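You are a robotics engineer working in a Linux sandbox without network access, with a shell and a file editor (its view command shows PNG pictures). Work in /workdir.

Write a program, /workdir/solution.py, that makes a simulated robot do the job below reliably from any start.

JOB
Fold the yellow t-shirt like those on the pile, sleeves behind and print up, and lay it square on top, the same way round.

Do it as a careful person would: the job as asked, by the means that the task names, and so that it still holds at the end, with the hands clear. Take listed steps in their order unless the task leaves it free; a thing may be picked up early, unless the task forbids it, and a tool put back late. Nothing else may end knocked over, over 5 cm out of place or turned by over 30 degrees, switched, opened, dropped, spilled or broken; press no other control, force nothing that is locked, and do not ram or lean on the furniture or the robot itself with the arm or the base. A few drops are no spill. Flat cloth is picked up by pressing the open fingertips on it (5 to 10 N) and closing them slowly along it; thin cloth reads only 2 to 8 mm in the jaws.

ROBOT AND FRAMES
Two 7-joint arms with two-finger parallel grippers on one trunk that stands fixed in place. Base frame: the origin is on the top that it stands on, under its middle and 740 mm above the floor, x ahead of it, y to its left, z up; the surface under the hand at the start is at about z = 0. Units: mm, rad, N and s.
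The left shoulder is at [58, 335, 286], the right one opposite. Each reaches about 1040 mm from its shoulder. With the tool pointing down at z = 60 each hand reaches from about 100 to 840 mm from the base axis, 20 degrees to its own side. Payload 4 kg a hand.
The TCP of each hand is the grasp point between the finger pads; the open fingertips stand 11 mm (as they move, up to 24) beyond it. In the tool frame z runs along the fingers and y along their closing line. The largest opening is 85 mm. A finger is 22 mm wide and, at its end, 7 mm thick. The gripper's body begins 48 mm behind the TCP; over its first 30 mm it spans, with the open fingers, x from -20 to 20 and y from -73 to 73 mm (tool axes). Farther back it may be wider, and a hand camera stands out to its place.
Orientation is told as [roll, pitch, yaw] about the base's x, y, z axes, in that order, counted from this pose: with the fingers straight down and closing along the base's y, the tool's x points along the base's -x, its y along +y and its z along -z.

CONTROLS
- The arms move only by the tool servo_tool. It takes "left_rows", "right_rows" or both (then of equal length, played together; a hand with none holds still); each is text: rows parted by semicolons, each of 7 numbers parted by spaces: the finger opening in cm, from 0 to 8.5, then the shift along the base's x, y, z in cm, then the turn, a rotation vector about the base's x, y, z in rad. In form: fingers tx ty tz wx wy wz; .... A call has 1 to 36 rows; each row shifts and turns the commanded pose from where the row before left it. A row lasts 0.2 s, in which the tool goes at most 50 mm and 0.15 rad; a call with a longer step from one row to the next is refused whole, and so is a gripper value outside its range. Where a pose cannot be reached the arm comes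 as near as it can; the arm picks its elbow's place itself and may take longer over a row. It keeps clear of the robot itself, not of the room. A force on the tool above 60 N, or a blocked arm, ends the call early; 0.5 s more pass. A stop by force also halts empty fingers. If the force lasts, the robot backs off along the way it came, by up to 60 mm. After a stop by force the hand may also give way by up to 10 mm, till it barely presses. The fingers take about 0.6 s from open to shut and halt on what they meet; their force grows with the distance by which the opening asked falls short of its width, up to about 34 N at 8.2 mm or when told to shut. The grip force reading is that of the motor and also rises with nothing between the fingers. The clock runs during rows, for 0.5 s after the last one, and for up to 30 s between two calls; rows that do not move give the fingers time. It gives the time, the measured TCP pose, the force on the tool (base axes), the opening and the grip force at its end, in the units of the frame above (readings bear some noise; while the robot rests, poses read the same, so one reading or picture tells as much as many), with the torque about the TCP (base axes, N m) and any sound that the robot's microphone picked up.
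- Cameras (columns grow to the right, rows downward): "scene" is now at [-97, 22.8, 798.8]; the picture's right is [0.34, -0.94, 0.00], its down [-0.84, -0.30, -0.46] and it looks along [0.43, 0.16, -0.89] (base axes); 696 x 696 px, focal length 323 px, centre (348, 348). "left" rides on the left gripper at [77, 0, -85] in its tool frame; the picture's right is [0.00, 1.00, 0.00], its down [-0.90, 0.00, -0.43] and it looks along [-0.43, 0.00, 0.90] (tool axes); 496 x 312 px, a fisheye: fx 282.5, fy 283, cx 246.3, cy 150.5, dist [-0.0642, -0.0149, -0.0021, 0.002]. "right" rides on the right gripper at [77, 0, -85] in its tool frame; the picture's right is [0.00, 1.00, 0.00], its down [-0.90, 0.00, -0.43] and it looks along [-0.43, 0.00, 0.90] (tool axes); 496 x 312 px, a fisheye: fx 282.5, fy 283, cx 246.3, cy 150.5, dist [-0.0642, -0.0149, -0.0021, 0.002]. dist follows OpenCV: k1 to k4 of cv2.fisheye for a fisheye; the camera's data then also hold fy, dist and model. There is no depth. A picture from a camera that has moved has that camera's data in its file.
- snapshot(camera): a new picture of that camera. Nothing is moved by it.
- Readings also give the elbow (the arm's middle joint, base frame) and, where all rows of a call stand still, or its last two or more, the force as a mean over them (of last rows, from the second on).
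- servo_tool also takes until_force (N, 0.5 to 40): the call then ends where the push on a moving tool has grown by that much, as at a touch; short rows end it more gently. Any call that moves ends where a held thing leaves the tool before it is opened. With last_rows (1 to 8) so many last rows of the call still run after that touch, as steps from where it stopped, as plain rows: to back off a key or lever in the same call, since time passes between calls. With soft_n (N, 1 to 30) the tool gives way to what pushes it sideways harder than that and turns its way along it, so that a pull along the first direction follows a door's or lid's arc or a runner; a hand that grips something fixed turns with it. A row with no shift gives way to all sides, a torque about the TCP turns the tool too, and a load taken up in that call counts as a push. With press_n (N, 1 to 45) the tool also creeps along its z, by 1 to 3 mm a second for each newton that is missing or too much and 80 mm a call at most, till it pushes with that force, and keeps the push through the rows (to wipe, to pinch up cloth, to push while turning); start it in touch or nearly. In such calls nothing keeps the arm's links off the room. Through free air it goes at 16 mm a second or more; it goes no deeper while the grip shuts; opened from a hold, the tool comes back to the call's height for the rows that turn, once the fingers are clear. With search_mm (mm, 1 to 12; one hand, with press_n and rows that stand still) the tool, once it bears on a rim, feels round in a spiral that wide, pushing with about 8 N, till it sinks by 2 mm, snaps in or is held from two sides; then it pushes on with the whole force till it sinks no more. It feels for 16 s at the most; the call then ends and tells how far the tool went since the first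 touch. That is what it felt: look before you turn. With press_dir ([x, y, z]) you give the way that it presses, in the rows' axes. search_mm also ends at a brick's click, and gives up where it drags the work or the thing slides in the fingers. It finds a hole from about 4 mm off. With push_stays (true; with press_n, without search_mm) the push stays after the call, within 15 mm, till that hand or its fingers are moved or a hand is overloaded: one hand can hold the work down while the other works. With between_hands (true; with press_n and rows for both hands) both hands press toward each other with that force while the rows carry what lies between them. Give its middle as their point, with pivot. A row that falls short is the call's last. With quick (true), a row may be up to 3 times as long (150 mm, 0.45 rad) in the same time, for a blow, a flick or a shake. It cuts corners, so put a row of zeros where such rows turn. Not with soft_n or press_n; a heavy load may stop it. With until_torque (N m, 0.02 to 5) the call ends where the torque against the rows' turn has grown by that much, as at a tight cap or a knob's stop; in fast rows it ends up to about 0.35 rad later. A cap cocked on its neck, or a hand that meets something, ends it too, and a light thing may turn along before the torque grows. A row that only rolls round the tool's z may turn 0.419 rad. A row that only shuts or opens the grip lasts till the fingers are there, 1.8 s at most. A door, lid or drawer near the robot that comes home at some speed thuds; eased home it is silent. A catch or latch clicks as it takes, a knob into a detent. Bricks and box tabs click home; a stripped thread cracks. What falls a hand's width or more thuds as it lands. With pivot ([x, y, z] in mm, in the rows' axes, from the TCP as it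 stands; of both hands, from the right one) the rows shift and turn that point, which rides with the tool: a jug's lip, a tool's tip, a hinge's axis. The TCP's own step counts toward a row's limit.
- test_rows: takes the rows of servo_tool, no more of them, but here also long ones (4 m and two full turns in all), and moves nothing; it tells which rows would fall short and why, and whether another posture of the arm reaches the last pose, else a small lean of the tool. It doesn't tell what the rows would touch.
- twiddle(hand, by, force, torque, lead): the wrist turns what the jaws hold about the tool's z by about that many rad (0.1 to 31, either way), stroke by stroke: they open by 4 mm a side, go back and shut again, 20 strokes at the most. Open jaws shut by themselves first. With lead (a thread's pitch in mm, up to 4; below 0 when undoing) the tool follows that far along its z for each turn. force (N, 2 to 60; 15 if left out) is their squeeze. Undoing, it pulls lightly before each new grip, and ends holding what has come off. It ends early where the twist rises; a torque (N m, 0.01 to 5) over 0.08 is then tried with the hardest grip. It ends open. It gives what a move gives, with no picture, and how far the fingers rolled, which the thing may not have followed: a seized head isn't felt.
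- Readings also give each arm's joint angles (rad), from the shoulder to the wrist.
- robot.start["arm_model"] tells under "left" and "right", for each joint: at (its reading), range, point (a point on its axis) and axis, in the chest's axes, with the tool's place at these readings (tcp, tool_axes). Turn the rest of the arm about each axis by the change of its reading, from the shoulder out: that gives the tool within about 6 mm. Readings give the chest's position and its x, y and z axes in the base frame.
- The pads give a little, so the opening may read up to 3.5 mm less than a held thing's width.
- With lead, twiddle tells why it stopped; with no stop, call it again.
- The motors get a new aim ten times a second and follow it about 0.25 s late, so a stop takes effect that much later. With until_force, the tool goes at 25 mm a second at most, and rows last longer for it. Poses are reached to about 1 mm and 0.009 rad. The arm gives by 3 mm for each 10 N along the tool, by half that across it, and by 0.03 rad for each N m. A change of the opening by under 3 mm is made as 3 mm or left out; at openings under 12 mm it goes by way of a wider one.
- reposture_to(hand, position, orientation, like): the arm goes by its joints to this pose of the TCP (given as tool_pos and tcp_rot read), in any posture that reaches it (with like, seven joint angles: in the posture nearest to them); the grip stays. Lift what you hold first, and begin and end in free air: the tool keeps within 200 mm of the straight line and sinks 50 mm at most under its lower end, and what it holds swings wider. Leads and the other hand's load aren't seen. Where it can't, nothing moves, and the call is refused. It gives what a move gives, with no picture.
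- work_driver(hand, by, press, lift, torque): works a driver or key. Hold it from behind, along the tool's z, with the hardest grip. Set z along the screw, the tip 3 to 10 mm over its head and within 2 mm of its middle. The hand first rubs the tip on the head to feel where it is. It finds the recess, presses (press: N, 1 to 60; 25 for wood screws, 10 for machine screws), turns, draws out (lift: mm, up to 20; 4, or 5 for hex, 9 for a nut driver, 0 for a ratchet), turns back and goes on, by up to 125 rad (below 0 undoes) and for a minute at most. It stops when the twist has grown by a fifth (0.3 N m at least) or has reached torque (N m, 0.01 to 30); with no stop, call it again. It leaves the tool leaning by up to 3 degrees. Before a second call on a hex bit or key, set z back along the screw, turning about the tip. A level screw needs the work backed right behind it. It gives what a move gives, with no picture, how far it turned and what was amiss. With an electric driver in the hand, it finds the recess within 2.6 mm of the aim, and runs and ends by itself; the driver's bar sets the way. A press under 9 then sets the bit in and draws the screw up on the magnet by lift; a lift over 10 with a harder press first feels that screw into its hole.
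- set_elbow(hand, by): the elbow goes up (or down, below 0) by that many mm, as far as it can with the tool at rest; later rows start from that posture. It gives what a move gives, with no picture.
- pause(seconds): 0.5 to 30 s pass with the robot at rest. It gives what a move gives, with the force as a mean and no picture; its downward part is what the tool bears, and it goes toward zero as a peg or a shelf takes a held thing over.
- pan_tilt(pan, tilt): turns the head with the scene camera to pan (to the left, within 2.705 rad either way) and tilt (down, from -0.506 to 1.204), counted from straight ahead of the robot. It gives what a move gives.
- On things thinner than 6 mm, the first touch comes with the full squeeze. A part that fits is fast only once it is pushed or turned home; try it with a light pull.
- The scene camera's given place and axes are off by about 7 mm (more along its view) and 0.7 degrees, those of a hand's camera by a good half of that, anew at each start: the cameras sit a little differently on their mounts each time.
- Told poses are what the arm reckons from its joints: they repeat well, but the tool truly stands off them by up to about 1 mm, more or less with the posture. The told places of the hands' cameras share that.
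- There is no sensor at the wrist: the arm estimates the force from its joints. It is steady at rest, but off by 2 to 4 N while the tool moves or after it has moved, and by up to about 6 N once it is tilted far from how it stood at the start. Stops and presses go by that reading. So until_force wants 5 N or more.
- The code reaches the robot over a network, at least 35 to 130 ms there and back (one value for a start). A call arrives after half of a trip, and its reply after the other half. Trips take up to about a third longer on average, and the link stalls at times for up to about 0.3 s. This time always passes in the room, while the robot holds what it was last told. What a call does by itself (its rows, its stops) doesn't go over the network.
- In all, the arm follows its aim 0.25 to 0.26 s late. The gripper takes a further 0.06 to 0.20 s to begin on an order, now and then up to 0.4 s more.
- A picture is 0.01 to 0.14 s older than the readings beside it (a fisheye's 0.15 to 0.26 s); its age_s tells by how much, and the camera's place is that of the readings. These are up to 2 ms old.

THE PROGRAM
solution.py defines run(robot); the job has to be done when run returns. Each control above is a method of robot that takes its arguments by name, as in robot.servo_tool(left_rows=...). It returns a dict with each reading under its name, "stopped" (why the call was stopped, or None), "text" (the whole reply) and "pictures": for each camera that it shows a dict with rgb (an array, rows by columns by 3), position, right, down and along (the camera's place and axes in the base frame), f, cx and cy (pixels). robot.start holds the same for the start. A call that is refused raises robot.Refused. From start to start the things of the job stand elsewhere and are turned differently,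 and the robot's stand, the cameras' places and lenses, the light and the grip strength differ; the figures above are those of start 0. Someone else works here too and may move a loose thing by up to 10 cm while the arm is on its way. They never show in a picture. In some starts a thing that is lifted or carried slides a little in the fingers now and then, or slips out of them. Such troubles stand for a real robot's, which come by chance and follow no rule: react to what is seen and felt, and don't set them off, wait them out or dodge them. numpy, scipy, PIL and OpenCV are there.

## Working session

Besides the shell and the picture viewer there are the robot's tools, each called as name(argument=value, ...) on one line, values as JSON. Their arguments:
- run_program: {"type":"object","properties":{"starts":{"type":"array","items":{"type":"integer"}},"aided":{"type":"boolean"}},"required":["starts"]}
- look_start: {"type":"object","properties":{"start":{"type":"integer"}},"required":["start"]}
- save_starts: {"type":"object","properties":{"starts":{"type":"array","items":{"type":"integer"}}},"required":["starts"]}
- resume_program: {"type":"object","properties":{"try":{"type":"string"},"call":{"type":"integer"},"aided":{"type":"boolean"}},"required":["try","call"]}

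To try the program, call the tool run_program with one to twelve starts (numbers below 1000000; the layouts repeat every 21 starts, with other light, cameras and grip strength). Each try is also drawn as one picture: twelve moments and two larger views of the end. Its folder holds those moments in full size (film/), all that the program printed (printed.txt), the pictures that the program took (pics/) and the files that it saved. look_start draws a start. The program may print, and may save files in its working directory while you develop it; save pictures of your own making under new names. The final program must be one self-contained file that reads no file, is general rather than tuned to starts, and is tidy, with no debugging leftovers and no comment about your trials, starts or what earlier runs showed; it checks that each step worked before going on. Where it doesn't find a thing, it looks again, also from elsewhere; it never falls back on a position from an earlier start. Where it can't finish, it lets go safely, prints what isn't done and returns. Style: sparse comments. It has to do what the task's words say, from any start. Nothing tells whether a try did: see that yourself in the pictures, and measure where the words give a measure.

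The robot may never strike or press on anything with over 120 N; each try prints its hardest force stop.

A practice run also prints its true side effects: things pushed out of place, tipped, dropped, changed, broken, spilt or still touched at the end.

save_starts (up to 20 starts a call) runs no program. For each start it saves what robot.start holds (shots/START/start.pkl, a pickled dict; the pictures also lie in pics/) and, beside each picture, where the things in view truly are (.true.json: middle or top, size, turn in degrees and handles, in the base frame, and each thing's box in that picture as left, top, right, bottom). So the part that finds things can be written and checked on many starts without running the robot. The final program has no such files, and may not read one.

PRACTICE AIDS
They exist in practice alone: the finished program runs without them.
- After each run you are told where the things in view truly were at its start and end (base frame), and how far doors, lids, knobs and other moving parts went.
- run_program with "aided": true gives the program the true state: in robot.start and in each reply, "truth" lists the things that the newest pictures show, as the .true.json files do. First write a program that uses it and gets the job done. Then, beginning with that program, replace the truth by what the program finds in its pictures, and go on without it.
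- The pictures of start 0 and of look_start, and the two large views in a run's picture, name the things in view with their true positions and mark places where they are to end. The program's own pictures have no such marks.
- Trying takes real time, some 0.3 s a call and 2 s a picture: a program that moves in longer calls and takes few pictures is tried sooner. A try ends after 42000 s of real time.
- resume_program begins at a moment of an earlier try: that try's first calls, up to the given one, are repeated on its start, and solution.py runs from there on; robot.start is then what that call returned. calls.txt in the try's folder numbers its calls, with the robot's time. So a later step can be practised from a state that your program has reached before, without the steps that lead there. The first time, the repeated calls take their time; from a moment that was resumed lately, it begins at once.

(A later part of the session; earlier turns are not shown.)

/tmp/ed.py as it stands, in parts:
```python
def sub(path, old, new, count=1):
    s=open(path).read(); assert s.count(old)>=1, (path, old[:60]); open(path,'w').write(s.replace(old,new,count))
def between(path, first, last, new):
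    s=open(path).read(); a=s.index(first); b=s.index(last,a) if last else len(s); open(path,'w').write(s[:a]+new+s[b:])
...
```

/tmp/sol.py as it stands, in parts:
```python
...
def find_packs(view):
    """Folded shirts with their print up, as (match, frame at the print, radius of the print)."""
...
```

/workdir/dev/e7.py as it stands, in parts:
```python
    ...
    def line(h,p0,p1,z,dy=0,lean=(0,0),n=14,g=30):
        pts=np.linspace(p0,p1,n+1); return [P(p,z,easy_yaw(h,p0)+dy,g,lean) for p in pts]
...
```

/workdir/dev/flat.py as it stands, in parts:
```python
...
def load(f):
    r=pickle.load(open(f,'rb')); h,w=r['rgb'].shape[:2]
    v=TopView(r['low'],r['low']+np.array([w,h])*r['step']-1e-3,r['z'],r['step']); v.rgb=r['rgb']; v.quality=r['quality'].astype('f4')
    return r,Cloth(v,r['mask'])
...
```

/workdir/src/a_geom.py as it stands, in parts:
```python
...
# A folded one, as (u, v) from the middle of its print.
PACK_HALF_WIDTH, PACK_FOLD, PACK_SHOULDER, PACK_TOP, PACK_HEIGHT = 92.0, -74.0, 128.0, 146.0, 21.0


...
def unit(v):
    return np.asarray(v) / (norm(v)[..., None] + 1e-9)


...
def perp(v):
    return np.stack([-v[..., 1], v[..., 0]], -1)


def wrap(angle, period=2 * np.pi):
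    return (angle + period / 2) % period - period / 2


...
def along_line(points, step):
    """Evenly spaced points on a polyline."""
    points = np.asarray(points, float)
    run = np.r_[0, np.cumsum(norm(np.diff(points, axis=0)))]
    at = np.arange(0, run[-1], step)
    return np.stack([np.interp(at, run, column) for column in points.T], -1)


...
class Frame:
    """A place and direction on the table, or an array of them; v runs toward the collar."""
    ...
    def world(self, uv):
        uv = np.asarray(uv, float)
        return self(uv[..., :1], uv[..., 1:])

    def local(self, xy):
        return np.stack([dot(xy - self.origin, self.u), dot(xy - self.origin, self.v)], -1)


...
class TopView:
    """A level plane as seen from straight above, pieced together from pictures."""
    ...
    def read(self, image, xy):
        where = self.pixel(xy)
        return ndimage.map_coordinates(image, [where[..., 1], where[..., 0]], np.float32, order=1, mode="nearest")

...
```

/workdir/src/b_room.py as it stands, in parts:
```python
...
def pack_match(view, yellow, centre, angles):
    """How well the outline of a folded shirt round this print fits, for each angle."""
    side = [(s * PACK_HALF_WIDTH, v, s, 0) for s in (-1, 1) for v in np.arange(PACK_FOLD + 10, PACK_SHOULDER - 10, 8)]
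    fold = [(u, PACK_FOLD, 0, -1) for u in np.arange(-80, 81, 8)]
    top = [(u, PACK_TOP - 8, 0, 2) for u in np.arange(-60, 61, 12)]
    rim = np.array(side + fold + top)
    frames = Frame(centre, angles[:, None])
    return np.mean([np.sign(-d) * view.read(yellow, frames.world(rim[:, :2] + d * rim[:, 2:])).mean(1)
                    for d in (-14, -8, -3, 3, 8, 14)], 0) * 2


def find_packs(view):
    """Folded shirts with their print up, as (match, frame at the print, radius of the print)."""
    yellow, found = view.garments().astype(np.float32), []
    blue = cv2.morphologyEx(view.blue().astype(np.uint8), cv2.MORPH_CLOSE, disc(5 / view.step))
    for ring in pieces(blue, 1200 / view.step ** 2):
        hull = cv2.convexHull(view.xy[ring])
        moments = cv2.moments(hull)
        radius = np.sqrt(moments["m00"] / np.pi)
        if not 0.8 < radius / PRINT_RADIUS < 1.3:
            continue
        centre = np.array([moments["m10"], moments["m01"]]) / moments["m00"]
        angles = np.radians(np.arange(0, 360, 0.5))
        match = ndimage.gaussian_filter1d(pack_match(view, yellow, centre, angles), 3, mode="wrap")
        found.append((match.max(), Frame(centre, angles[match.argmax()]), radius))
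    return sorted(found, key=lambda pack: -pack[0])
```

```bash
cd /workdir && cat build.sh dev/spy.py dev/x3.py /tmp/ed.py dev/simall.sh; ls dev runs | head -150
```

```text
#!/bin/bash
# build.sh [final] : concatenates src/*.py (+ dev/spy.py and optional extra files) into solution.py
cd /workdir
if [ "$1" = final ]; then cat src/*.py > solution.py; else cat src/*.py dev/spy.py "$@" > solution.py; fi
python3 -m py_compile solution.py && wc -l solution.py


# ======== dev only
import os, re, time, pickle, traceback
LOG=open('log.txt','w',buffering=1); T0=time.time(); S={'n':0,'truth':None,'k':0,'t':0}
np.set_printoptions(precision=1,suppress=True,linewidth=200)
def log(*a): print(*a,file=LOG)
def variant(): return int(re.search(r'start(\d+)',os.getcwd()).group(1))//21
class Spy:
    def __init__(s,r): s.r=r; s.start=r.start; s.Refused=r.Refused; s.arms=None; s.note(r.start)
    def note(s,o):
        for t in o.get('truth') or []:
            if 'souvenir' in t['name']: S['truth']=t
            elif 'folded' in t['name'] and t['centre'][2]>20: S['pile']=t
    def __getattr__(s,n):
        def f(**k):
            try: o=getattr(s.r,n)(**k)
            except s.Refused as e: log('  REFUSED',n,str(e)[:200]); raise
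            S['n']+=1; s.note(o)
            if n=='test_rows':
                if 'fall short' in o['text']: log(f"  [{S['n']}] test:",re.sub(r'row \d+(, \d+)+','rows',o['text'])[:300].replace('\n',' / '))
            elif n=='reposture_to': log(f"  [{S['n']}] repos {k['hand']} q3 {s.arms.joints(k['hand'])[2]:.2f} -> {o[k['hand']+'_joint angles'][2]:.2f}",o['stopped'] or '')
            elif n=='servo_tool':
                S['t']=o['time']; d=''
                if s.arms:
                    s.arms.reading=o
                    for h in HANDS:
                        if h+'_rows' in k:
                            p=s.arms.pose(h); e=norm(arm_balls(h,p)[ELBOW]-o[h+'_elbow'])
                            d+=f" {h[0]}:{p[:3].round().astype(int)} y{p[3]-azimuth(h,p):.1f} q7 {o[h+'_joint angles'][6]:.1f} l{p[4:6]} el{e:.0f} w{o[h+'_width']} F{norm(np.array(o[h+'_wrist_force'])):.0f}"
                rows=max(v.count(';')+1 for a,v in k.items() if a.endswith('_rows'))
                log(f"  [{S['n']}] t={o['time']} ({time.time()-T0:.0f}) {rows}{'q' if k.get('quick') else 'p' if k.get('press_n') else ''}"+d,('STOPPED '+str(o['stopped'])) if o['stopped'] else '')
            return o
        return f
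def wrap_(owner,name,before=None,after=None):
    f=getattr(owner,name) if not isinstance(owner,dict) else owner[name]
    def g(*a,**k):
        if before: before(*a,**k)
        t=time.process_time()
        try: r=f(*a,**k)
        except (Setback,Stuck) as e:
            if not getattr(e,'told',0): log('!!',name,type(e).__name__,e); e.told=1
            raise
        S['cpu']=time.process_time()-t
        if after: after(r,*a,**k)
        return r
    if isinstance(owner,dict): owner[name]=g
    else: setattr(owner,name,g)
def keep(view,name,centre,mask=None):
    S['k']+=1; c=view.pixel(centre).astype(int); R=280
    lo=np.maximum(c-R,0); sl=np.s_[lo[1]:lo[1]+2*R,lo[0]:lo[0]+2*R]
    S['last']=f"{S['k']:02d}_{name}"
    S['rec']=dict(rgb=view.rgb[sl],quality=view.quality[sl].astype('f2'),mask=None if mask is None else mask[sl],low=view.low+lo*view.step,step=view.step,z=view.z,truth=S['truth'],pile=S.get('pile'),call=S['n'],marks=[])
    save()
def save(): pickle.dump(S['rec'],open(S['last']+'.pkl','wb'))
def saw_shirt(c,job,*a):
    keep(c.view,'shirt',c.centre,c.mask); t=S['truth']
    log(f"SHIRT {S['last']} call {S['n']} t={S['t']} centre {c.centre} area {c.mask.sum()*c.view.step**2/1000:.0f} up {c.face_up}",*( [np.array(t[k]).astype(int).tolist() for k in('own_corners','neck')]+[t['top_z']] if t else []))
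def saw_pile(v,job):
    if v is None: return log('PILE not found')
    p=job.room.pile; t=S.get('pile'); m=find_packs(v)[0]
    if job.layout is None: keep(v,'pile',p.origin)
    log(f"PILE {p(0,36)} {np.degrees(p.angle):.1f} match {m[0]:.2f} r {m[2]:.1f}",*([ 'off',p.local(np.array(t['centre'][:2])),round(np.degrees(wrap(np.radians(t['yaw']+90)-p.angle)),1)] if t else []))
def planned(r,arms,*a,**k):
    if r[0] is None: return log('PLAN none')
    log(f"PLAN call {S['n']} cpu {S['cpu']:.1f}",*[f"{h[0]} {g.at} -> {rt[-5][:2]} maxlean {norm(r[0][h][:,4:6]).max():.2f} pinchlean {r[0][h][r[0][h][:,STAGE]==PINCH][0,4:6]}" for h,(g,rt) in r[1].items()],'costs',np.array(S.pop('costs',[])))
    if 'rec' in S and not S.get('dry'): S['rec']['marks']+=[(h,g.at,g.out,rt[-5][:2]) for h,(g,rt) in r[1].items()]; save()
G=globals()
wrap_(Job,'see_shirt',after=saw_shirt); wrap_(Job,'see_pile',after=saw_pile); wrap_(G,'choose_plan',after=planned)
wrap_(G,'choose_plan',before=lambda *a,**k:S.update(costs=[]))
wrap_(Arms,'joined',after=lambda r,*a:S.setdefault('costs',[]).append(r[0]))
wrap_(Job,'take_bearings',after=lambda r,j:log('ROOM',j.room.edges,j.room.open*1,'shift',j.scene_shift,'home',*[h[:2] for h in j.arms.home.values()],f"cpu {S['cpu']:.1f}"))
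wrap_(Job,'hauls',before=lambda j,c,o,l:log('==',{450:'t1',340:'t2'}.get(l,'hem'),'call',S['n'],'\nLAY',*[f"{x[0]:.1f}:{x[3].origin.round()}@{np.degrees(wrap(x[3].angle)):.0f}" for x in o[:3]]))
for n_ in('can_fold','fold','side_folds','half_folds','stackings'): wrap_(Job,n_,before=lambda *a,n_=n_,**k:log('==',n_,'call',S['n']))
wrap_(Job,'can_fold',before=lambda *a:S.update(dry=1),after=lambda r,*a:(S.update(dry=0),log('==','YES' if r else 'NO')))
wrap_(Cloth,'fit',after=lambda r,*a:log('  fit',r[0].origin,f"{np.degrees(r[0].angle):.1f} miss {r[1].min():.0f}..{r[1].max():.0f}"))
_init=Arms.__init__
def _i(s,r): _init(s,r); r.arms=s
Arms.__init__=_i
def last_look(job):
    p=job.room.pile
    v=job.survey(lambda v:p.world(grid(np.arange(-120,121,30),np.arange(-100,171,30))),56,380,3); keep(v,'end',p(0,36))
    S['rec']['frame']=(p.origin,p.angle); save(); log('END',S['truth'])
wrap_(Job,'survey',after=lambda v,*a,**k:S.update(view=v))
def judged(r,job,before):
    p=job.room.pile; v=S['view']; keep(v,'end',p(0,36),v.footprint(p.origin)); S['rec']['frame']=(p.origin,p.angle); S['rec']['before']=before.xy[before.footprint(p.origin)][::1]; save()
    t=S['truth']; q=S.get('pile'); d=''
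    if t and q:
        f=Frame(q['centre'][:2],np.radians(q['yaw']+90)); loc=lambda k:f.local(np.array(t[k])[...,:2]).round().astype(int).tolist()
        d=f"box {loc('corners')} own {loc('own_corners')} neck {loc('neck')} top {t['top_z']}"
    log(f"== RESULT {S['last']} astray {r[0]:.0f} out {r[1]:.0f}",*([p.local(r[2].origin),round(np.degrees(wrap(r[2].angle-p.angle)),1)] if r[2] else []),d)
wrap_(Job,'faults',after=judged)
def too_long(*a):
    if time.time()-T0>LIMIT: raise Stuck('dev time limit')
LIMIT=4200
wrap_(Job,'watch_pile',before=too_long)
_run=run
def run(robot):
    try: _run(Spy(robot))
    except Exception as e: log(traceback.format_exc()); print('CRASH',repr(e)[:200])
    log('DONE t',S['t'],'real',round(time.time()-T0))

# ---- carry variants
VAR={2:dict(lines=(84,86),carry='split'),3:dict(lines=(76,85),carry='split'),4:dict(lines=(68,84),carry='split'),
     5:dict(lines=(80,86),carry='quick'),6:dict(lines=(84,88),carry='split',collar=1),7:dict(lines=(84,88),carry='split',thirds=1)}.get(variant(),{})
HEM_LINE,SLEEVE_LINE=VAR.get('lines',(HEM_LINE,SLEEVE_LINE)); LIMIT=2300
if VAR.get('collar'): HEM_GOAL=416.
log('VAR',VAR)
SN={'k':0}
def snap(arms,tag,cams=HANDS):
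    SN['k']+=1
    for h in cams:
        p=arms.robot.snapshot(camera=h)['pictures'][h]; cv2.imwrite(f"s{SN['k']:02d}_{tag}_{h[0]}.png",p['rgb'][:,:,::-1])
    t=S['truth']
    if t:
        a,b=arms.pose('left')[:3],arms.pose('right')[:3]; m=(a+b)/2; f=Frame(m[:2],heading(perp(b[:2]-a[:2])))
        log('HANG',tag,f'bar {norm(a-b):.0f} z {m[2]:.0f}',*[np.r_[f.local(np.array(p[:2])),p[2]-m[2]].round().astype(int) for p in t['own_corners']+[t['neck']]])
_carry_out=carry_out
def carry_out(arms, paths):
    if not getattr(JOB[0],'on_pile',0): return _carry_out(arms,paths)
    def part(*stages): return {hand: path[1:][np.isin(path[1:, STAGE], stages)] for hand, path in paths.items()}
    arms.follow(part(APPROACH), quick=True); arms.follow(part(DOWN), slack=14)
    pinch(arms, *({hand: path[-1] for hand, path in part(stage).items()} for stage in (DOWN, PINCH))); snap(arms,'shut')
    c=part(CARRY); z=c['left'][:,2]; high=np.flatnonzero(z>z.max()-9); n=len(z)
    def go(a,b,**k):
        if b>a: arms.follow({h:p[a:b] for h,p in c.items()},**k)
    if VAR['carry']=='quick':
        go(0,high[0]-1); snap(arms,'half'); go(high[0]-1,high[-1]+3,quick=True); snap(arms,'laid'); go(high[-1]+3,n)
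    else:
        go(0,high[0]); snap(arms,'half'); go(high[0],high[0]+1); snap(arms,'hang',HANDS+('scene',)); go(high[0]+1,high[-1]+1); snap(arms,'over')
        go(high[-1]+1,high[-1]+3); snap(arms,'laid'); go(high[-1]+3,n)
    snap(arms,'end'); arms.follow(part(RELEASE)); arms.follow(part(RETURN), quick=True); arms.go_home()
JOB=[]
wrap_(Job,'take_bearings',before=lambda j:JOB.append(j))
if VAR.get('collar'):
    def stackings(self, packet, frame):
        pile, floor = self.room.pile, self.room.pile_top
        low, high = np.median(packet.sides(frame, (340, 360, 380)), 1)
        middle, half = (low + high) / 2, min((high - low) / 2 - 22,66)
        fold = np.median(packet.ends(frame, middle)[0]); tip=0.2 if 'start126' in os.getcwd() else 0.33
        grips = [Grip(frame(u, packet.reach(frame, u=u, side=1)), frame.v, 30, strictness=30, tip=tip) for u in (middle - half, middle + half)]
        target = Frame(pile(0, PACK_TOP - 34), pile.angle + np.pi); errands = []
        for hands in itertools.permutations(HANDS):
            held, sides = dict(zip(hands, grips)), dict(zip(hands, (-1, 1)))
            cost = (self.layout.pair_cost(held["left"].at, held["right"].at) + self.layout.pair_cost(*(target(sides[hand] * half, 0) for hand in HANDS)))
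            errands.append((cost, haul_errand(held, sides, frame(middle, 300), target, 410 - fold, floor, 14, 30)))
        return sorted(errands, key=lambda errand: errand[0])
    Job.stackings=stackings
if VAR.get('thirds'):
    _half=Job.half_folds
    def half_folds(self, cloth, frame):
        if S.get('dry'): return _half(self,cloth,frame)
        def moves(cloth,goal,depth):
            low=np.median(cloth.ends(frame)[0]); out=[]
            for side in (-1, 1):
                u = cloth.reach(frame, v=low+45, side=side) - side * 22
                grip = Grip(frame(u, cloth.reach(frame, u=u, side=-1)), -frame.v, strictness=6)
                out.append((grip, frame(u, goal(frame.local(grip.at)[1]))))
            return out
        self.act([self.folds(moves(cloth,lambda v:170,28),14)])
        cloth=self.see_shirt(450)
        return self.folds(moves(cloth,lambda v:2*HALF_FOLD-v-10,28),20)
    Job.half_folds=half_folds
def sub(path, old, new, count=1):
    s=open(path).read(); assert s.count(old)>=1, (path, old[:60]); open(path,'w').write(s.replace(old,new,count))
def between(path, first, last, new):
    s=open(path).read(); a=s.index(first); b=s.index(last,a) if last else len(s); open(path,'w').write(s[:a]+new+s[b:])
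A,B,C,D,E=['/workdir/src/'+n+'.py' for n in('a_geom','b_room','c_arms','d_cloth','e_job')]
#!/bin/bash
cd /workdir; export OMP_NUM_THREADS=1 OPENBLAS_NUM_THREADS=1
echo "$@" | tr ' ' '\n' | xargs -P2 -n1 python3 dev/sim.py
python3 dev/sum.py m "$@"
dev:
e1.py
e2.py
e3.py
e4.py
e5.py
e6.py
e7.py
flat.py
ik_an.py
ik_fit.py
join.py
lib0.py
lib1.py
mock.py
pinches.py
res.py
show.py
sim.py
simall.sh
snaps.py
spy.py
sum.py
swivel.py
t_mask.py
t_room.py
tail.py
x1.py
x2.py
x3.py
x_ik.py

runs:
002_start4
003_start25
003_start4
003_start46
003_start67
004_start25
004_start4
004_start46
004_start67
005_start25
005_start4
005_start46
006_start25
006_start4
006_start46
006_start67
007_start46
008_start25
009_start25
010_start25
011_start4
012_start0
012_start1
012_start12
012_start15
012_start16
012_start19
012_start2
012_start3
012_start4
012_start5
012_start7
012_start9
013_start15
013_start36
013_start57
013_start78
014_start0
014_start1
014_start12
014_start15
014_start16
014_start19
014_start2
014_start3
014_start4
014_start5
014_start7
014_start9
015_start15
016_start15
017_start8
018_start21
018_start22
018_start23
018_start24
018_start25
018_start26
018_start28
018_start30
018_start33
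018_start36
018_start37
018_start40
019_start105
019_start108
019_start126
019_start129
019_start147
019_start150
019_start42
019_start45
019_start63
019_start66
019_start84
019_start87
```

```bash
cd /workdir && cat dev/sim.py dev/sum.py dev/show.py; grep -h "^PILE.*off" runs/01[89]*/log.txt | head -50
```

```text
# offline mock: python3 dev/sim.py START [faceup]
import sys,os,pickle,json,copy,runpy,numpy as np,cv2
from scipy.spatial.transform import Rotation as Rot
n=int(sys.argv[1]); os.makedirs(f'/tmp/m_start{n}',exist_ok=True); os.chdir(f'/tmp/m_start{n}'); os.system('rm -f *.pkl')
M=runpy.run_path('/workdir/solution.py'); globals().update({k:v for k,v in M.items() if not k.startswith('__') and k!='n'})
PILES={8:(70,-565,-100),19:(242,-519,-90)}
def fill(poly):
    poly=np.array(poly,float); g=grid(np.arange(-300,300,2.),np.arange(-60,520,2.)); m=np.zeros((600,640),'u1'); cv2.fillPoly(m,[(poly+(320,70)).astype('i4')],1)
    return g[m[(g[:,1]+70).astype(int),(g[:,0]+320).astype(int)]>0]
class Mock:
    class Refused(Exception): pass
    def __init__(s,n):
        s.start=pickle.load(open(f'/workdir/shots/{n%21}/start.pkl','rb')); T=json.load(open(f'/workdir/shots/{n%21}/pics/000_scene.true.json'))['things']
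        s.s={k:copy.deepcopy(v) for k,v in s.start.items() if k not in('pictures','arm_model')}; s.s['text']=''
        s.a=Arms(s); s.room=Room([s.a.picture('scene',s.start)]); s.a.reading=s.s
        P=[t for t in T if 'folded' in t['name']]; x,y,yaw=PILES[n%21] if n%21 in PILES else (*max(P,key=lambda t:t['centre'][2])['centre'][:2],max(P,key=lambda t:t['centre'][2])['yaw'])
        f=Frame((x,y),np.radians(yaw+90)); s.pile=Frame(f(0,-36),f.angle)
        t=[t for t in T if 'souvenir' in t['name']][0]; c=np.array(t['centre'][:2]); s.pts=fill(np.array(t['corners'])[:,:2]-c+(0,200))+c-(0,200); s.state='heap'; s.up=n>=21; s.printat=None; s.held={}; s.ymax=0
    def paint(s):
        v=TopView((-600,-1100),(1100,1100),0,2); im=np.full(v.rgb.shape,(130,128,128),'u1')
        for k in range(4):
            if k%2 and not s.room.open[k]: im[s.room.beyond_edge(v.xy)[...,k]>0]=(90,102,90)
        b=s.room.beyond_edge(v.xy).max(-1); im[b<22]=(160,100,55); im[b<0]=(70,95,72)
        def eye(im,c):
            for r,col in((46,(70,60,170)),(34,(230,230,230)),(20,(90,160,210)),(8,(40,40,40))): cv2.circle(im,tuple(v.pixel(c).round().astype(int)),r//2,col,-1)
        m=np.zeros(im.shape[:2],'u1'); p=v.pixel(s.pts).round().astype(int); m[p[:,1],p[:,0]]=1; m=cv2.morphologyEx(m,cv2.MORPH_CLOSE,np.ones((3,3)))>0
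        top=np.zeros_like(im); top[v.polygon(s.pile.world([(-92,-74),(92,-74),(92,128),(50,146),(0,130),(-50,146),(-92,128)]))]=(215,160,60); eye(top,s.pile.origin)
        L=top if s.state=='done' else im; L[m]=(215,160,60)
        if s.printat is not None: eye(L,s.printat)
        return v,im,top
    def snapshot(s,camera):
        if camera=='scene': c=dict(s.start['pictures']['scene'])
        else:
            p=s.a.pose(camera); ax=np.array(tool_axes(p)); m=s.a.mount[camera]; c=dict(m,position=p[:3]+m['position']@ax,**{k:m[k]@ax for k in('right','down','along')})
        H,W=c['rgb'].shape[:2]; X,Y=np.meshgrid((np.arange(W)-c['cx'])/c['f'],(np.arange(H)-c['cy'])/c.get('fy',c['f'])); r=np.hypot(X,Y)+1e-9
        if camera=='scene': a=np.arctan(r)
        else: t=np.linspace(0,1.4,200); a=np.interp(r,t*(1+sum(k*t**(2*i+2) for i,k in enumerate(c['dist']))),t)
        d=(np.sin(a)*X/r)[...,None]*c['right']+(np.sin(a)*Y/r)[...,None]*c['down']+np.cos(a)[...,None]*c['along']
        v,im,top=s.paint(); out=None
        for z,L in((3,im),(42,top)):
            px=v.pixel(np.array(c['position'][:2])+d[...,:2]*((z-c['position'][2])/np.minimum(d[...,2],-1e-3))[...,None]).astype('f4'); o=cv2.remap(L,px[...,0],px[...,1],cv2.INTER_NEAREST)
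            out=o if out is None else np.where(o.any(-1,keepdims=True),o,out)
        c['rgb']=cv2.GaussianBlur(out,(0,0),.7); return dict(s.s,pictures={camera:c})
    def test_rows(s,**k):
        for h in HANDS:
            if h+'_rows' in k:
                R=np.array([[float(x) for x in r.split()] for r in k[h+'_rows'].split(';')]); assert len(R)<=36
                if norm(R[:,1:4]).sum()>400 or norm(R[:,4:]).sum()>12.5: log('  test too long'); raise s.Refused()
        return dict(text='every row is in reach')
    def ik(s,h,q):
        C=s.a.chains[h]; pos=np.array(s.s[h+'_tool_pos']); goal=(Rot.from_euler('xyz',s.s[h+'_tcp_rot']).as_matrix()@np.diag([-1,1,-1.])).T
        for k in range(8):
            P,X,T=C.place(q); m=np.r_[(pos-P[-1])/1000,np.cross(T,goal).sum(0)/2]*(1/(5-k) if k<5 else 1); J=np.c_[np.cross(X,P[-1]-P[:-1])/1000,X]
            q=q+J@np.linalg.solve(J.T@J+1e-4*np.eye(6),m)
        s.s[h+'_joint angles']=list(q); s.s[h+'_elbow']=C.place(q)[0][3]; return q
    def reposture_to(s,hand,position,orientation,like):
        s.ik(hand,np.array(like)); s.s['time']+=1.6; return copy.deepcopy(s.s)
    def let(s):
        a={h:p for h,p in s.held.items()}; b={h:s.a.pose(h)[:2] for h in a}; A=np.array(list(a.values())); B=np.array(list(b.values())); t=unit(s.travel); s.held={}
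        f=Frame(B.mean(0),heading(-t))
        if len(A)==2: f=Frame(B.mean(0),heading(perp(B[0]-B[1])*np.sign(dot(perp(B[0]-B[1]),-t))))
        if s.zmax<200:
            d=unit((A-B).mean(0)); mid=(A+B).mean((0))/2; k=(s.pts-mid)@d; s.pts=s.pts-2*np.maximum(k,0)[:,None]*d; s.state='folded'
        elif len(A)==1: s.pts=f.world(fill([(20,-26),(35,80),(100,280),(40,380),(25,430),(-25,430),(-90,300),(-25,-26)])); s.state='strip'; s.printat=None
        else:
            c=s.pts.mean(0); v=perp(A[0]-A[1]); g=Frame(A.mean(0),heading(v*np.sign(dot(v,c-A.mean(0))))); flip=np.sign(g.local(A[0])[0])!=np.sign(f.local(B[0])[0])
            if s.state=='strip': s.pts=f.world(fill([(230,-20),(230,40),(158,60),(155,320),(-155,320),(-158,60),(-230,40),(-230,-20)])); s.state='sleeves'; s.printat=f(0,60) if s.up else None
            elif s.state in('sleeves','flat'): s.up^=bool(flip); s.pts=f.world(fill(OUTLINE)-(0,28)); s.state='flat'; s.printat=f(0,267) if s.up else None
            else: s.pts=f.world(g.local(s.pts)*(-1 if flip else 1,1)); s.state='done' if flip else 'folded'; s.printat=f(0,60) if flip else None
    def servo_tool(s,**k):
        rows={h:[[float(x) for x in r.split()] for r in k[h+'_rows'].split(';')] for h in HANDS if h+'_rows' in k}; N={len(r) for r in rows.values()}; assert len(N)==1 and max(N)<=36
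        for i in range(max(N)):
            if s.held and any(rows[h][i][0]>0 for h in s.held if h in rows): s.let()
            for h in rows:
                r=rows[h][i]; q=3 if k.get('quick') else 1
                assert 0<=r[0]<=8.5 and norm(r[1:4])<=5*q and norm(r[4:])<=.15*q,r
                p0=s.a.pose(h); s.s[h+'_tool_pos']=list(np.array(s.s[h+'_tool_pos'])+np.array(r[1:4])*10)
                s.s[h+'_tcp_rot']=list((Rot.from_rotvec(r[4:])*Rot.from_euler('xyz',s.s[h+'_tcp_rot'])).as_euler('xyz'))
                p=s.a.pose(h); q=s.ik(h,s.a.joints(h)); bl=s.a.balls(h)
                w=s.room.intrusion(bl); j=joint_cost(h,p,bl)+99*((q<s.a.chains[h].limits[:,0])|(q>s.a.chains[h].limits[:,1])).any(); cl=clash_cost(bl,s.a.balls(OTHER[h]),BALL_RADII)
                if w>15 or j>9 or cl>9: log(f'  ROWWARN {h} wall {w:.0f} joint {j:.0f} clash {cl:.0f}',p)
                if r[0]==0 and h not in s.held and norm(s.pts-p[:2]).min()<10 and p[2]<70: s.held[h]=p[:2]; s.zmax=0
                if h in s.held: s.zmax=max(s.zmax,p[2]); s.travel=p[:2]-p0[:2]
                s.s[h+'_width']=4. if h in s.held else r[0]*10
        s.s['time']=round(s.s['time']+.2*max(N)+.5,2); return copy.deepcopy(s.s)
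M['run'](Mock(n))
import sys,re,glob
ds=[f'/tmp/m_start{n}' for n in sys.argv[2:]] if sys.argv[1]=='m' else sorted(glob.glob(f'/workdir/runs/{sys.argv[1]}_start*'),key=lambda d:int(d.split('start')[1]))
for d in ds:
    o=[]
    for l in open(d+'/log.txt'):
        if l.startswith('== RESULT'): o.append(' R:'+' '.join(l.split()[2:7])+' ')
        elif l.startswith('  [') and ' 10p ' in l and min(float(x) for x in re.findall(r' w([\d.]+)',l))<1.85: o.append('e')
        elif l.startswith('=='): o.append({'t1':'t','t2':'T','hem':'H','can_fold':'[','YES':']','NO':'NO]','fold':'|','side_folds':'F','half_folds':'G','stackings':'S'}.get(l.split()[1],l.split()[1]))
        elif l.startswith('SHIRT') and sys.argv[1]!='m': o.append('#'+l.split()[1][:2])
        elif l.startswith('LAY') and sys.argv[1]=='m': o.append('('+l.split(':')[0][4:]+'@'+l.split('@')[1].split()[0]+')')
        elif l.startswith('PLAN call'): o.append('%.0f '%min(float(x) for x in l.split('costs')[1].strip(' []\n').split() or [0]))
        elif l.startswith('PLAN none'): o.append('x ')
        elif l.startswith('!!'): o.append('<'+' '.join(l.split()[3:])[:34]+'>')
        elif l.startswith(('Traceback','PILE not','  REFUSED')): o.append('<'+l.strip()[:24]+'>')
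        elif 'ROWWARN' in l and (not o or o[-1][0]!='W'): o.append('W['+' '.join(l.split()[1:8])+']')
        elif 'STOPPED' in l: o.append('{'+l.split()[0]+re.sub(r'stopped in row \d+ |the arm was ','',l.split('STOPPED')[1].strip())[:56]+'}')
        elif l.startswith('DONE'): o.append(' '+l.strip()[5:])
    print(d.split('start')[1],''.join(o)[:int(sys.argv[2]) if len(sys.argv)>2 and sys.argv[1]!='m' else 420])
# show.py scale cols files... -> v/a.png (x up, y left); truth: red=hem corners, cyan=sleeve tips, white=neck; grips green(left)/magenta(right)
import sys,pickle,cv2,numpy as np
sc=float(sys.argv[1]);cols=int(sys.argv[2]);ims=[]
for f in sys.argv[3:]:
    r=pickle.load(open(f,'rb'));im=np.zeros((560,560,3),'u1');a=r['rgb'][:,:,::-1];im[:a.shape[0],:a.shape[1]]=a
    px=lambda p:tuple(int(v) for v in np.round((np.array(p[:2])-r['low'])/r['step']))
    t=r['truth']
    if t and 'end' not in f:
        for k,p in enumerate(t['own_corners']+[t['neck']]): cv2.circle(im,px(p),5,[(0,0,255),(0,0,255),(255,255,0),(255,255,0),(255,255,255)][k],2)
    for h,at,out,end in r['marks']: cv2.line(im,px(at),px(at+out*38),(0,255,0) if h=='left' else (255,0,255),3)
    if 'frame' in r:
        o,an=r['frame'];v=np.array([np.cos(an),np.sin(an)]);u=np.array([-v[1],v[0]])
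        cv2.polylines(im,[np.array([px(o+u*a+v*b) for a,b in((-92,-74),(92,-74),(92,146),(-92,146))])],True,(255,255,255),1)
    im=np.ascontiguousarray(im.transpose(1,0,2)[::-1,::-1])
    if sc<0: im=np.ascontiguousarray(im[130:430,130:430])
    im=cv2.resize(im,None,fx=abs(sc),fy=abs(sc),interpolation=cv2.INTER_AREA if abs(sc)<1 else cv2.INTER_CUBIC)
    cv2.putText(im,f.split('start')[1][:-4].replace('_shirt',''),(3,14),0,.5,(255,255,255),1);ims.append(im)
while len(ims)%cols: ims.append(ims[0]*0)
cv2.imwrite('/workdir/v/a.png',np.vstack([np.hstack(ims[i:i+cols]) for i in range(0,len(ims),cols)]))
PILE [257.  447.5] 185.0 match 0.81 r 45.5 off [ 6.4 36.6] 4.0
PILE [258.  448.1] 184.5 match 0.80 r 45.6 off [ 7.  37.6] 4.5
PILE [ 259.5 -111.8] 329.5 match 0.79 r 45.1 off [-3.3 32.7] 2.5
PILE [ 260.7 -114.8] 329.5 match 0.80 r 45.2 off [-1.4 30.2] 2.5
PILE [ 258.3 -111.9] 329.5 match 0.79 r 45.0 off [-2.6 33.8] 2.5
PILE [248.6 -80.4] 15.5 match 0.67 r 45.3 off [-0.6 32.1] 4.5
PILE [ 406.  -423.4] 71.0 match 0.71 r 44.5 off [-5.9 37.4] 1.0
PILE [ 406. -420.] 71.0 match 0.71 r 44.4 off [-7.  34.2] 1.0
PILE [ 255.2 -250.9] 358.5 match 0.80 r 45.4 off [-1.  38.8] 3.5
PILE [302.1 248.2] 187.5 match 0.71 r 45.7 off [ 1.2 36.3] 1.5
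PILE [300.9 248.2] 187.0 match 0.81 r 45.8 off [ 1.4 35. ] 2.0
PILE [247.9 -71.5] 340.5 match 0.83 r 46.6 off [-2.9 38.2] 1.5
PILE [ 257.5 -145.9] 341.5 match 0.79 r 45.9 off [ 2.9 32.4] 1.5
PILE [302.2 406.9] 177.0 match 0.72 r 46.2 off [ 1.7 33.1] 2.0
PILE [303.3 409.3] 177.0 match 0.79 r 46.5 off [ 4.2 34.1] 2.0
PILE [289.  514.7] 174.5 match 0.86 r 45.7 off [-3.1 38.3] 2.5
PILE [288.8 516.1] 174.0 match 0.87 r 46.5 off [-1.7 38. ] 3.0
PILE [289.  515.9] 174.5 match 0.87 r 46.4 off [-1.9 38.2] 2.5
PILE [288.6 516. ] 174.0 match 0.87 r 46.4 off [-1.8 37.8] 3.0
PILE [288.4 515.7] 174.5 match 0.86 r 46.4 off [-2.1 37.6] 2.5
PILE [289.3 516.5] 174.0 match 0.87 r 46.5 off [-1.3 38.4] 3.0
PILE [288.7 516.6] 174.0 match 0.86 r 46.6 off [-1.2 37.8] 3.0
PILE [288.9 515.2] 174.0 match 0.86 r 46.4 off [-2.6 38.2] 3.0
PILE [289.9 515. ] 174.0 match 0.87 r 46.5 off [-2.7 39.2] 3.0
PILE [289.2 516.4] 174.0 match 0.86 r 46.4 off [-1.4 38.3] 3.0
PILE [289.1 516.4] 174.0 match 0.87 r 46.4 off [-1.4 38.3] 3.0
PILE [288.3 516. ] 174.0 match 0.87 r 46.4 off [-1.8 37.5] 3.0
PILE [289.  516.4] 174.0 match 0.86 r 46.4 off [-1.4 38.2] 3.0
PILE [ 174.9 -152.9] 359.0 match 0.86 r 46.1 off [ 4.9 38.1] 3.0
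PILE [ 240.4 -519.9] 333.5 match 0.92 r 45.9 off [ 1.5 37.1] -0.5
PILE [ 243.4 -519.8] 332.5 match 0.78 r 45.4 off [ 0.1 34.4] 0.5
PILE [ 242.2 -518.9] 332.5 match 0.77 r 45.4 off [-0.2 35.9] 0.5
PILE [ 241.8 -519.1] 332.0 match 0.78 r 45.4 off [ 0.2 36.2] 1.0
PILE [ 241.5 -518.3] 332.5 match 0.77 r 45.2 off [-0.4 36.8] 0.5
PILE [ 243.  -520.4] 332.0 match 0.78 r 45.3 off [ 0.8 34.5] 1.0
PILE [ 242.9 -518. ] 332.0 match 0.79 r 45.5 off [-1.3 35.7] 1.0
PILE [ 241.9 -519. ] 332.0 match 0.78 r 45.3 off [ 0.  36.1] 1.0
PILE [ 242.7 -519.6] 332.0 match 0.77 r 45.3 off [ 0.2 35.1] 1.0
PILE [ 241.7 -519.4] 332.5 match 0.78 r 45.4 off [ 0.5 36.1] 0.5
PILE [260.2 445. ] 184.5 match 0.81 r 45.2 off [ 3.7 39.5] 4.5
PILE [261.3 446.1] 184.5 match 0.81 r 45.2 off [ 4.7 40.7] 4.5
PILE [ 412.1 -421.3] 69.0 match 0.78 r 45.2 off [-0.9 33.4] 3.0
PILE [258.4 442.3] 187.5 match 0.76 r 45.4 off [ 1.1 37.6] 1.5
PILE [262.7 441.3] 186.5 match 0.77 r 47.0 off [-0.3 41.7] 2.5
PILE [ 414.5 -422.7] 67.5 match 0.77 r 45.1 off [ 1.8 33.8] 4.5
PILE [ 413.3 -422.2] 70.0 match 0.76 r 45.0 off [ 0.6 33.9] 2.0
PILE [262.2 435.2] 189.5 match 0.66 r 44.5 off [-6.6 40.1] -0.5
PILE [260.6 442. ] 185.5 match 0.84 r 45.9 off [ 0.6 39.7] 3.5
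PILE [ 411.3 -426.5] 71.5 match 0.67 r 44.2 off [ 0.1 38.6] 0.5
PILE [259.2 443.7] 184.5 match 0.80 r 44.7 off [ 2.5 38.4] 4.5
```

```bash
cd /workdir && cat > /tmp/pv.py <<'E'
import sys,pickle,cv2,numpy as np,glob
ims=[]
for f in ['018_start21','018_start22','018_start25','018_start33','018_start36','018_start40']:
    r=pickle.load(open(glob.glob(f'runs/{f}/*pile.pkl')[0],'rb')); t=r['pile']
    if not ims: print(t)
    a=np.radians(t['yaw']+90); v=np.array([np.cos(a),np.sin(a)]); u=np.array([-v[1],v[0]]); c=np.array(t['centre'][:2])
    U,V=np.meshgrid(np.arange(140,-140,-.7),np.arange(150,-150,-.7)); P=(c+U[...,None]*u+V[...,None]*v-r['low'])/r['step']
    im=cv2.remap(r['rgb'],P[...,0].astype('f4'),P[...,1].astype('f4'),cv2.INTER_CUBIC)[:,:,::-1].copy()
    px=lambda a,b:(int((140-a)/.7),int((150-b)/.7))
    cv2.rectangle(im,px(94.5,114.5),px(-94.5,-114.5),(255,255,255),1); cv2.line(im,px(0,150),px(0,-150),(255,255,255),1)
    ims.append(im)
cv2.imwrite('v/a.png',np.vstack([np.hstack(ims[:3]),np.hstack(ims[3:])]))
E
python3 /tmp/pv.py
```

```text
{'name': 'folded yellow t-shirt', 'centre': [257.0, 441.0, 31.0], 'size': [189.0, 229.0, 21.0], 'yaw': 99.0, 'tilt': 0, 'foot_top_z': [21.0, 42.0]}
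```

View /workdir/v/a.png

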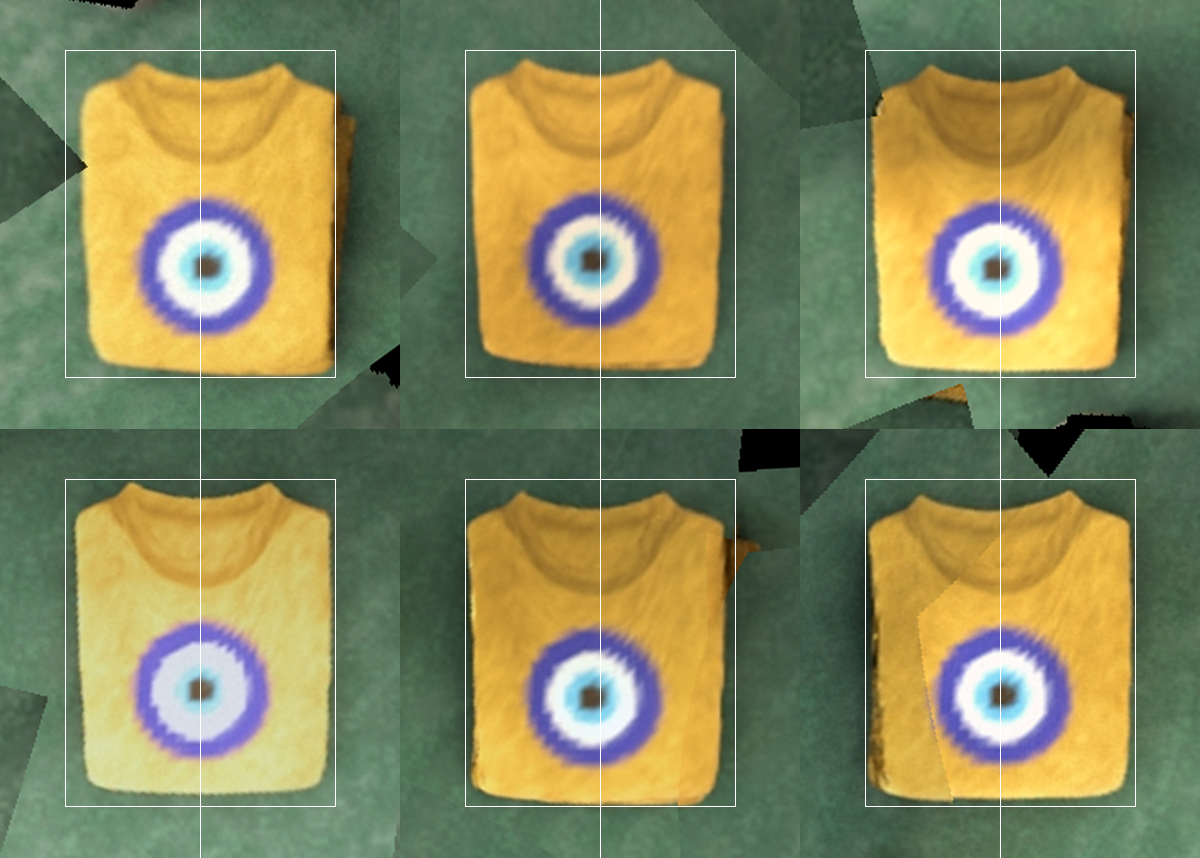

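```bash
cd /workdir && cat dev/flat.py | head -20; cat > /tmp/p.py <<'E'
exec(open('/tmp/ed.py').read())
sub(A,'''PACK_HALF_WIDTH, PACK_FOLD, PACK_SHOULDER, PACK_TOP, PACK_HEIGHT = 92.0, -74.0, 128.0, 146.0, 21.0
''','''PACK_HALF_WIDTH, PACK_FOLD, PACK_TOP, PACK_HEIGHT = 92.0, -74.0, 146.0, 21.0
PACK_OUTLINE = np.array([(0, -73), (72, -72), (82, -60), (88, 108), (62, 127), (49, 141), (25, 132), (0, 130)], float)
''')
between(B,'    side = [(s * PACK_HALF_WIDTH','def find_packs','''    half = along_line(PACK_OUTLINE, 6)
    out = -perp(unit(np.gradient(half, axis=0)))
    rim, out = (np.vstack([part, part * (-1, 1)]) for part in (half, out))
    frames = Frame(centre, angles[:, None])
    return np.mean([np.sign(-d) * view.read(yellow, frames.world(rim + d * out)).mean(1)
                    for d in (-12, -7, -4, -1.5, 1.5, 4, 7, 12)], 0) * 2


''')
E
python3 /tmp/p.py; cat > dev/piles.py <<'E'
import glob,pickle,sys
exec(''.join(open(f).read() for f in sorted(glob.glob('/workdir/src/*.py'))))
def load(f):
    r=pickle.load(open(f,'rb')); h,w=r['rgb'].shape[:2]; v=TopView(r['low'],r['low']+np.array([w-.5,h-.5])*r['step'],r['z'],r['step']); v.rgb=r['rgb']; v.quality=r['quality'].astype('f4'); return r,v
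E=[]
for f in sorted(glob.glob('/workdir/runs/0[12]*/*pile.pkl')):
    r,v=load(f); t=r.get('pile')
    if not t: continue
    m,p,rad=find_packs(v)[0]; E.append([m,*p.local(np.array(t['centre'][:2])),np.degrees(wrap(np.radians(t['yaw']+90)-p.angle))])
np.set_printoptions(precision=2,suppress=True); E=np.array(E); print(len(E),E.mean(0),E.std(0),E.min(0),E.max(0))
E
python3 dev/piles.py; grep -h RESULT runs/019*/log.txt
```

```text
# flat.py pkls... : hem / flat tests on saved views
import sys,pickle,numpy as np
src=''.join(open(f).read() for f in sorted(__import__('glob').glob('/workdir/src/*.py'))); exec(src)
np.set_printoptions(precision=0,suppress=True,linewidth=200)
def load(f):
    r=pickle.load(open(f,'rb')); h,w=r['rgb'].shape[:2]
    v=TopView(r['low'],r['low']+np.array([w,h])*r['step']-1e-3,r['z'],r['step']); v.rgb=r['rgb']; v.quality=r['quality'].astype('f4')
    return r,Cloth(v,r['mask'])
if __name__=='__main__':
  for f in sys.argv[1:]:
    r,c=load(f); h=c.hem()
    if not h: print(f[5:],'no hem'); continue
    try:
        frame,m=c.fit(h[0],outline_marks(HALF_WIDTH,HALF_WIDTH)); uv=frame.local(c.points)
        print(f[5:],'up' if c.face_up else 'dn','FLAT' if c.flat_frame(h[0]) else 'no  ',f'w {h[1]:.0f} miss {m.min():.0f}..{m.max():.0f} rms {m.std():.1f} sl',np.array([c.reach(frame,v=300,side=s,width=35)*s for s in(-1,1)]),'len',np.array([c.reach(frame,u=u,side=-1) for u in(-120,0,120)]),f'stray {np.abs(uv[uv[:,1]<225,0]).max()-155:.0f}')
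    except Setback as e: print(f[5:],e)
== RESULT 09_end astray 20 out 33 [-12.5   3. ] -3.0 box [[-114, 74], [87, 96], [72, -100], [-84, -114]] own [[99, 71], [-48, 69], [-8, 34], [12, 57]] neck [-21, 94] top 86.0
== RESULT 11_end astray inf out inf box [[58, 88], [230, -139], [140, -245], [-88, 84]] own [[47, 26], [-32, 80], [157, -93], [101, -113]] neck [193, -177] top 110.0
== RESULT 16_end astray inf out inf box [[-16, 205], [120, 109], [105, -31], [-79, -21]] own [[17, 97], [-61, 88], [-10, 131], [86, 108]] neck [27, 153] top 81.0
== RESULT 09_end astray 60 out 82 [-14.   10.2] -17.5 box [[-127, 76], [137, 107], [94, -88], [-64, -126]] own [[84, 76], [-94, 53], [-17, 50], [76, 114]] neck [-49, 112] top 73.0
== RESULT 09_end astray 9 out 14 [-7.5 13.1] -0.5 box [[-104, 91], [62, 113], [87, -88], [-73, -115]] own [[34, 92], [-67, 66], [51, 45], [-41, 13]] neck [-17, 108] top 81.0
== RESULT 11_end astray 33 out 52 [7.4 0.7] 10.0 box [[-116, 66], [122, 85], [92, -103], [-69, -124]] own [[104, 94], [-103, 41], [-77, 26], [113, 42]] neck [8, 95] top 79.0
== RESULT 09_end astray 32 out 11 [-25.8   6.5] 4.0 box [[-103, 90], [83, 97], [71, -111], [-70, -117]] own [[34, 74], [-36, 61], [57, 56], [-53, 28]] neck [-16, 109] top 78.0
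== RESULT 18_end astray 58 out 44 [-24.4 -12.8] -13.0 box [[-148, 33], [78, 95], [71, -104], [-70, -132]] own [[68, 98], [-124, 53], [-26, 55], [27, 4]] neck [-41, 78] top 80.0Traceback (most recent call last):
  File "/workdir/dev/piles.py", line 7, in <module>
    r,v=load(f); t=r.get('pile')
        ~~~~^^^
  File "/workdir/dev/piles.py", line 4, in load
    r=pickle.load(open(f,'rb')); h,w=r['rgb'].shape[:2]; v=TopView(r['low'],r['low']+np.array([w-.5,h-.5])*r['step'],r['z'],r['step']); v.rgb=r['rgb']; v.quality=r['quality'].astype('f4'); return r,v
                                     ~^^^^^^^
TypeError: tuple indices must be integers or slices, not str
```

```bash
cd /workdir && sed -i 's#runs/0\[12\]\*/#runs/0[12][89012]*/#; s#r,v=load(f); t=#if "/012" in f: continue\n    r,v=load(f); t=#' dev/piles.py && python3 dev/piles.py
```

```text
Traceback (most recent call last):
  File "/workdir/dev/piles.py", line 8, in <module>
    r,v=load(f); t=r.get('pile')
        ~~~~^^^
  File "/workdir/dev/piles.py", line 4, in load
    r=pickle.load(open(f,'rb')); h,w=r['rgb'].shape[:2]; v=TopView(r['low'],r['low']+np.array([w-.5,h-.5])*r['step'],r['z'],r['step']); v.rgb=r['rgb']; v.quality=r['quality'].astype('f4'); return r,v
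                                     ~^^^^^^^
TypeError: tuple indices must be integers or slices, not str
```

```bash
cd /workdir && sed -i 's#if "/012" in f: continue#if int(f.split("runs/")[1][:3])<18: continue#' dev/piles.py && python3 dev/piles.py
```

```text
24 [ 0.65 -1.37 36.83  0.27] [0.07 2.78 2.72 1.06] [ 0.51 -5.87 31.95 -2.5 ] [ 0.79  4.18 40.89  1.5 ]
```

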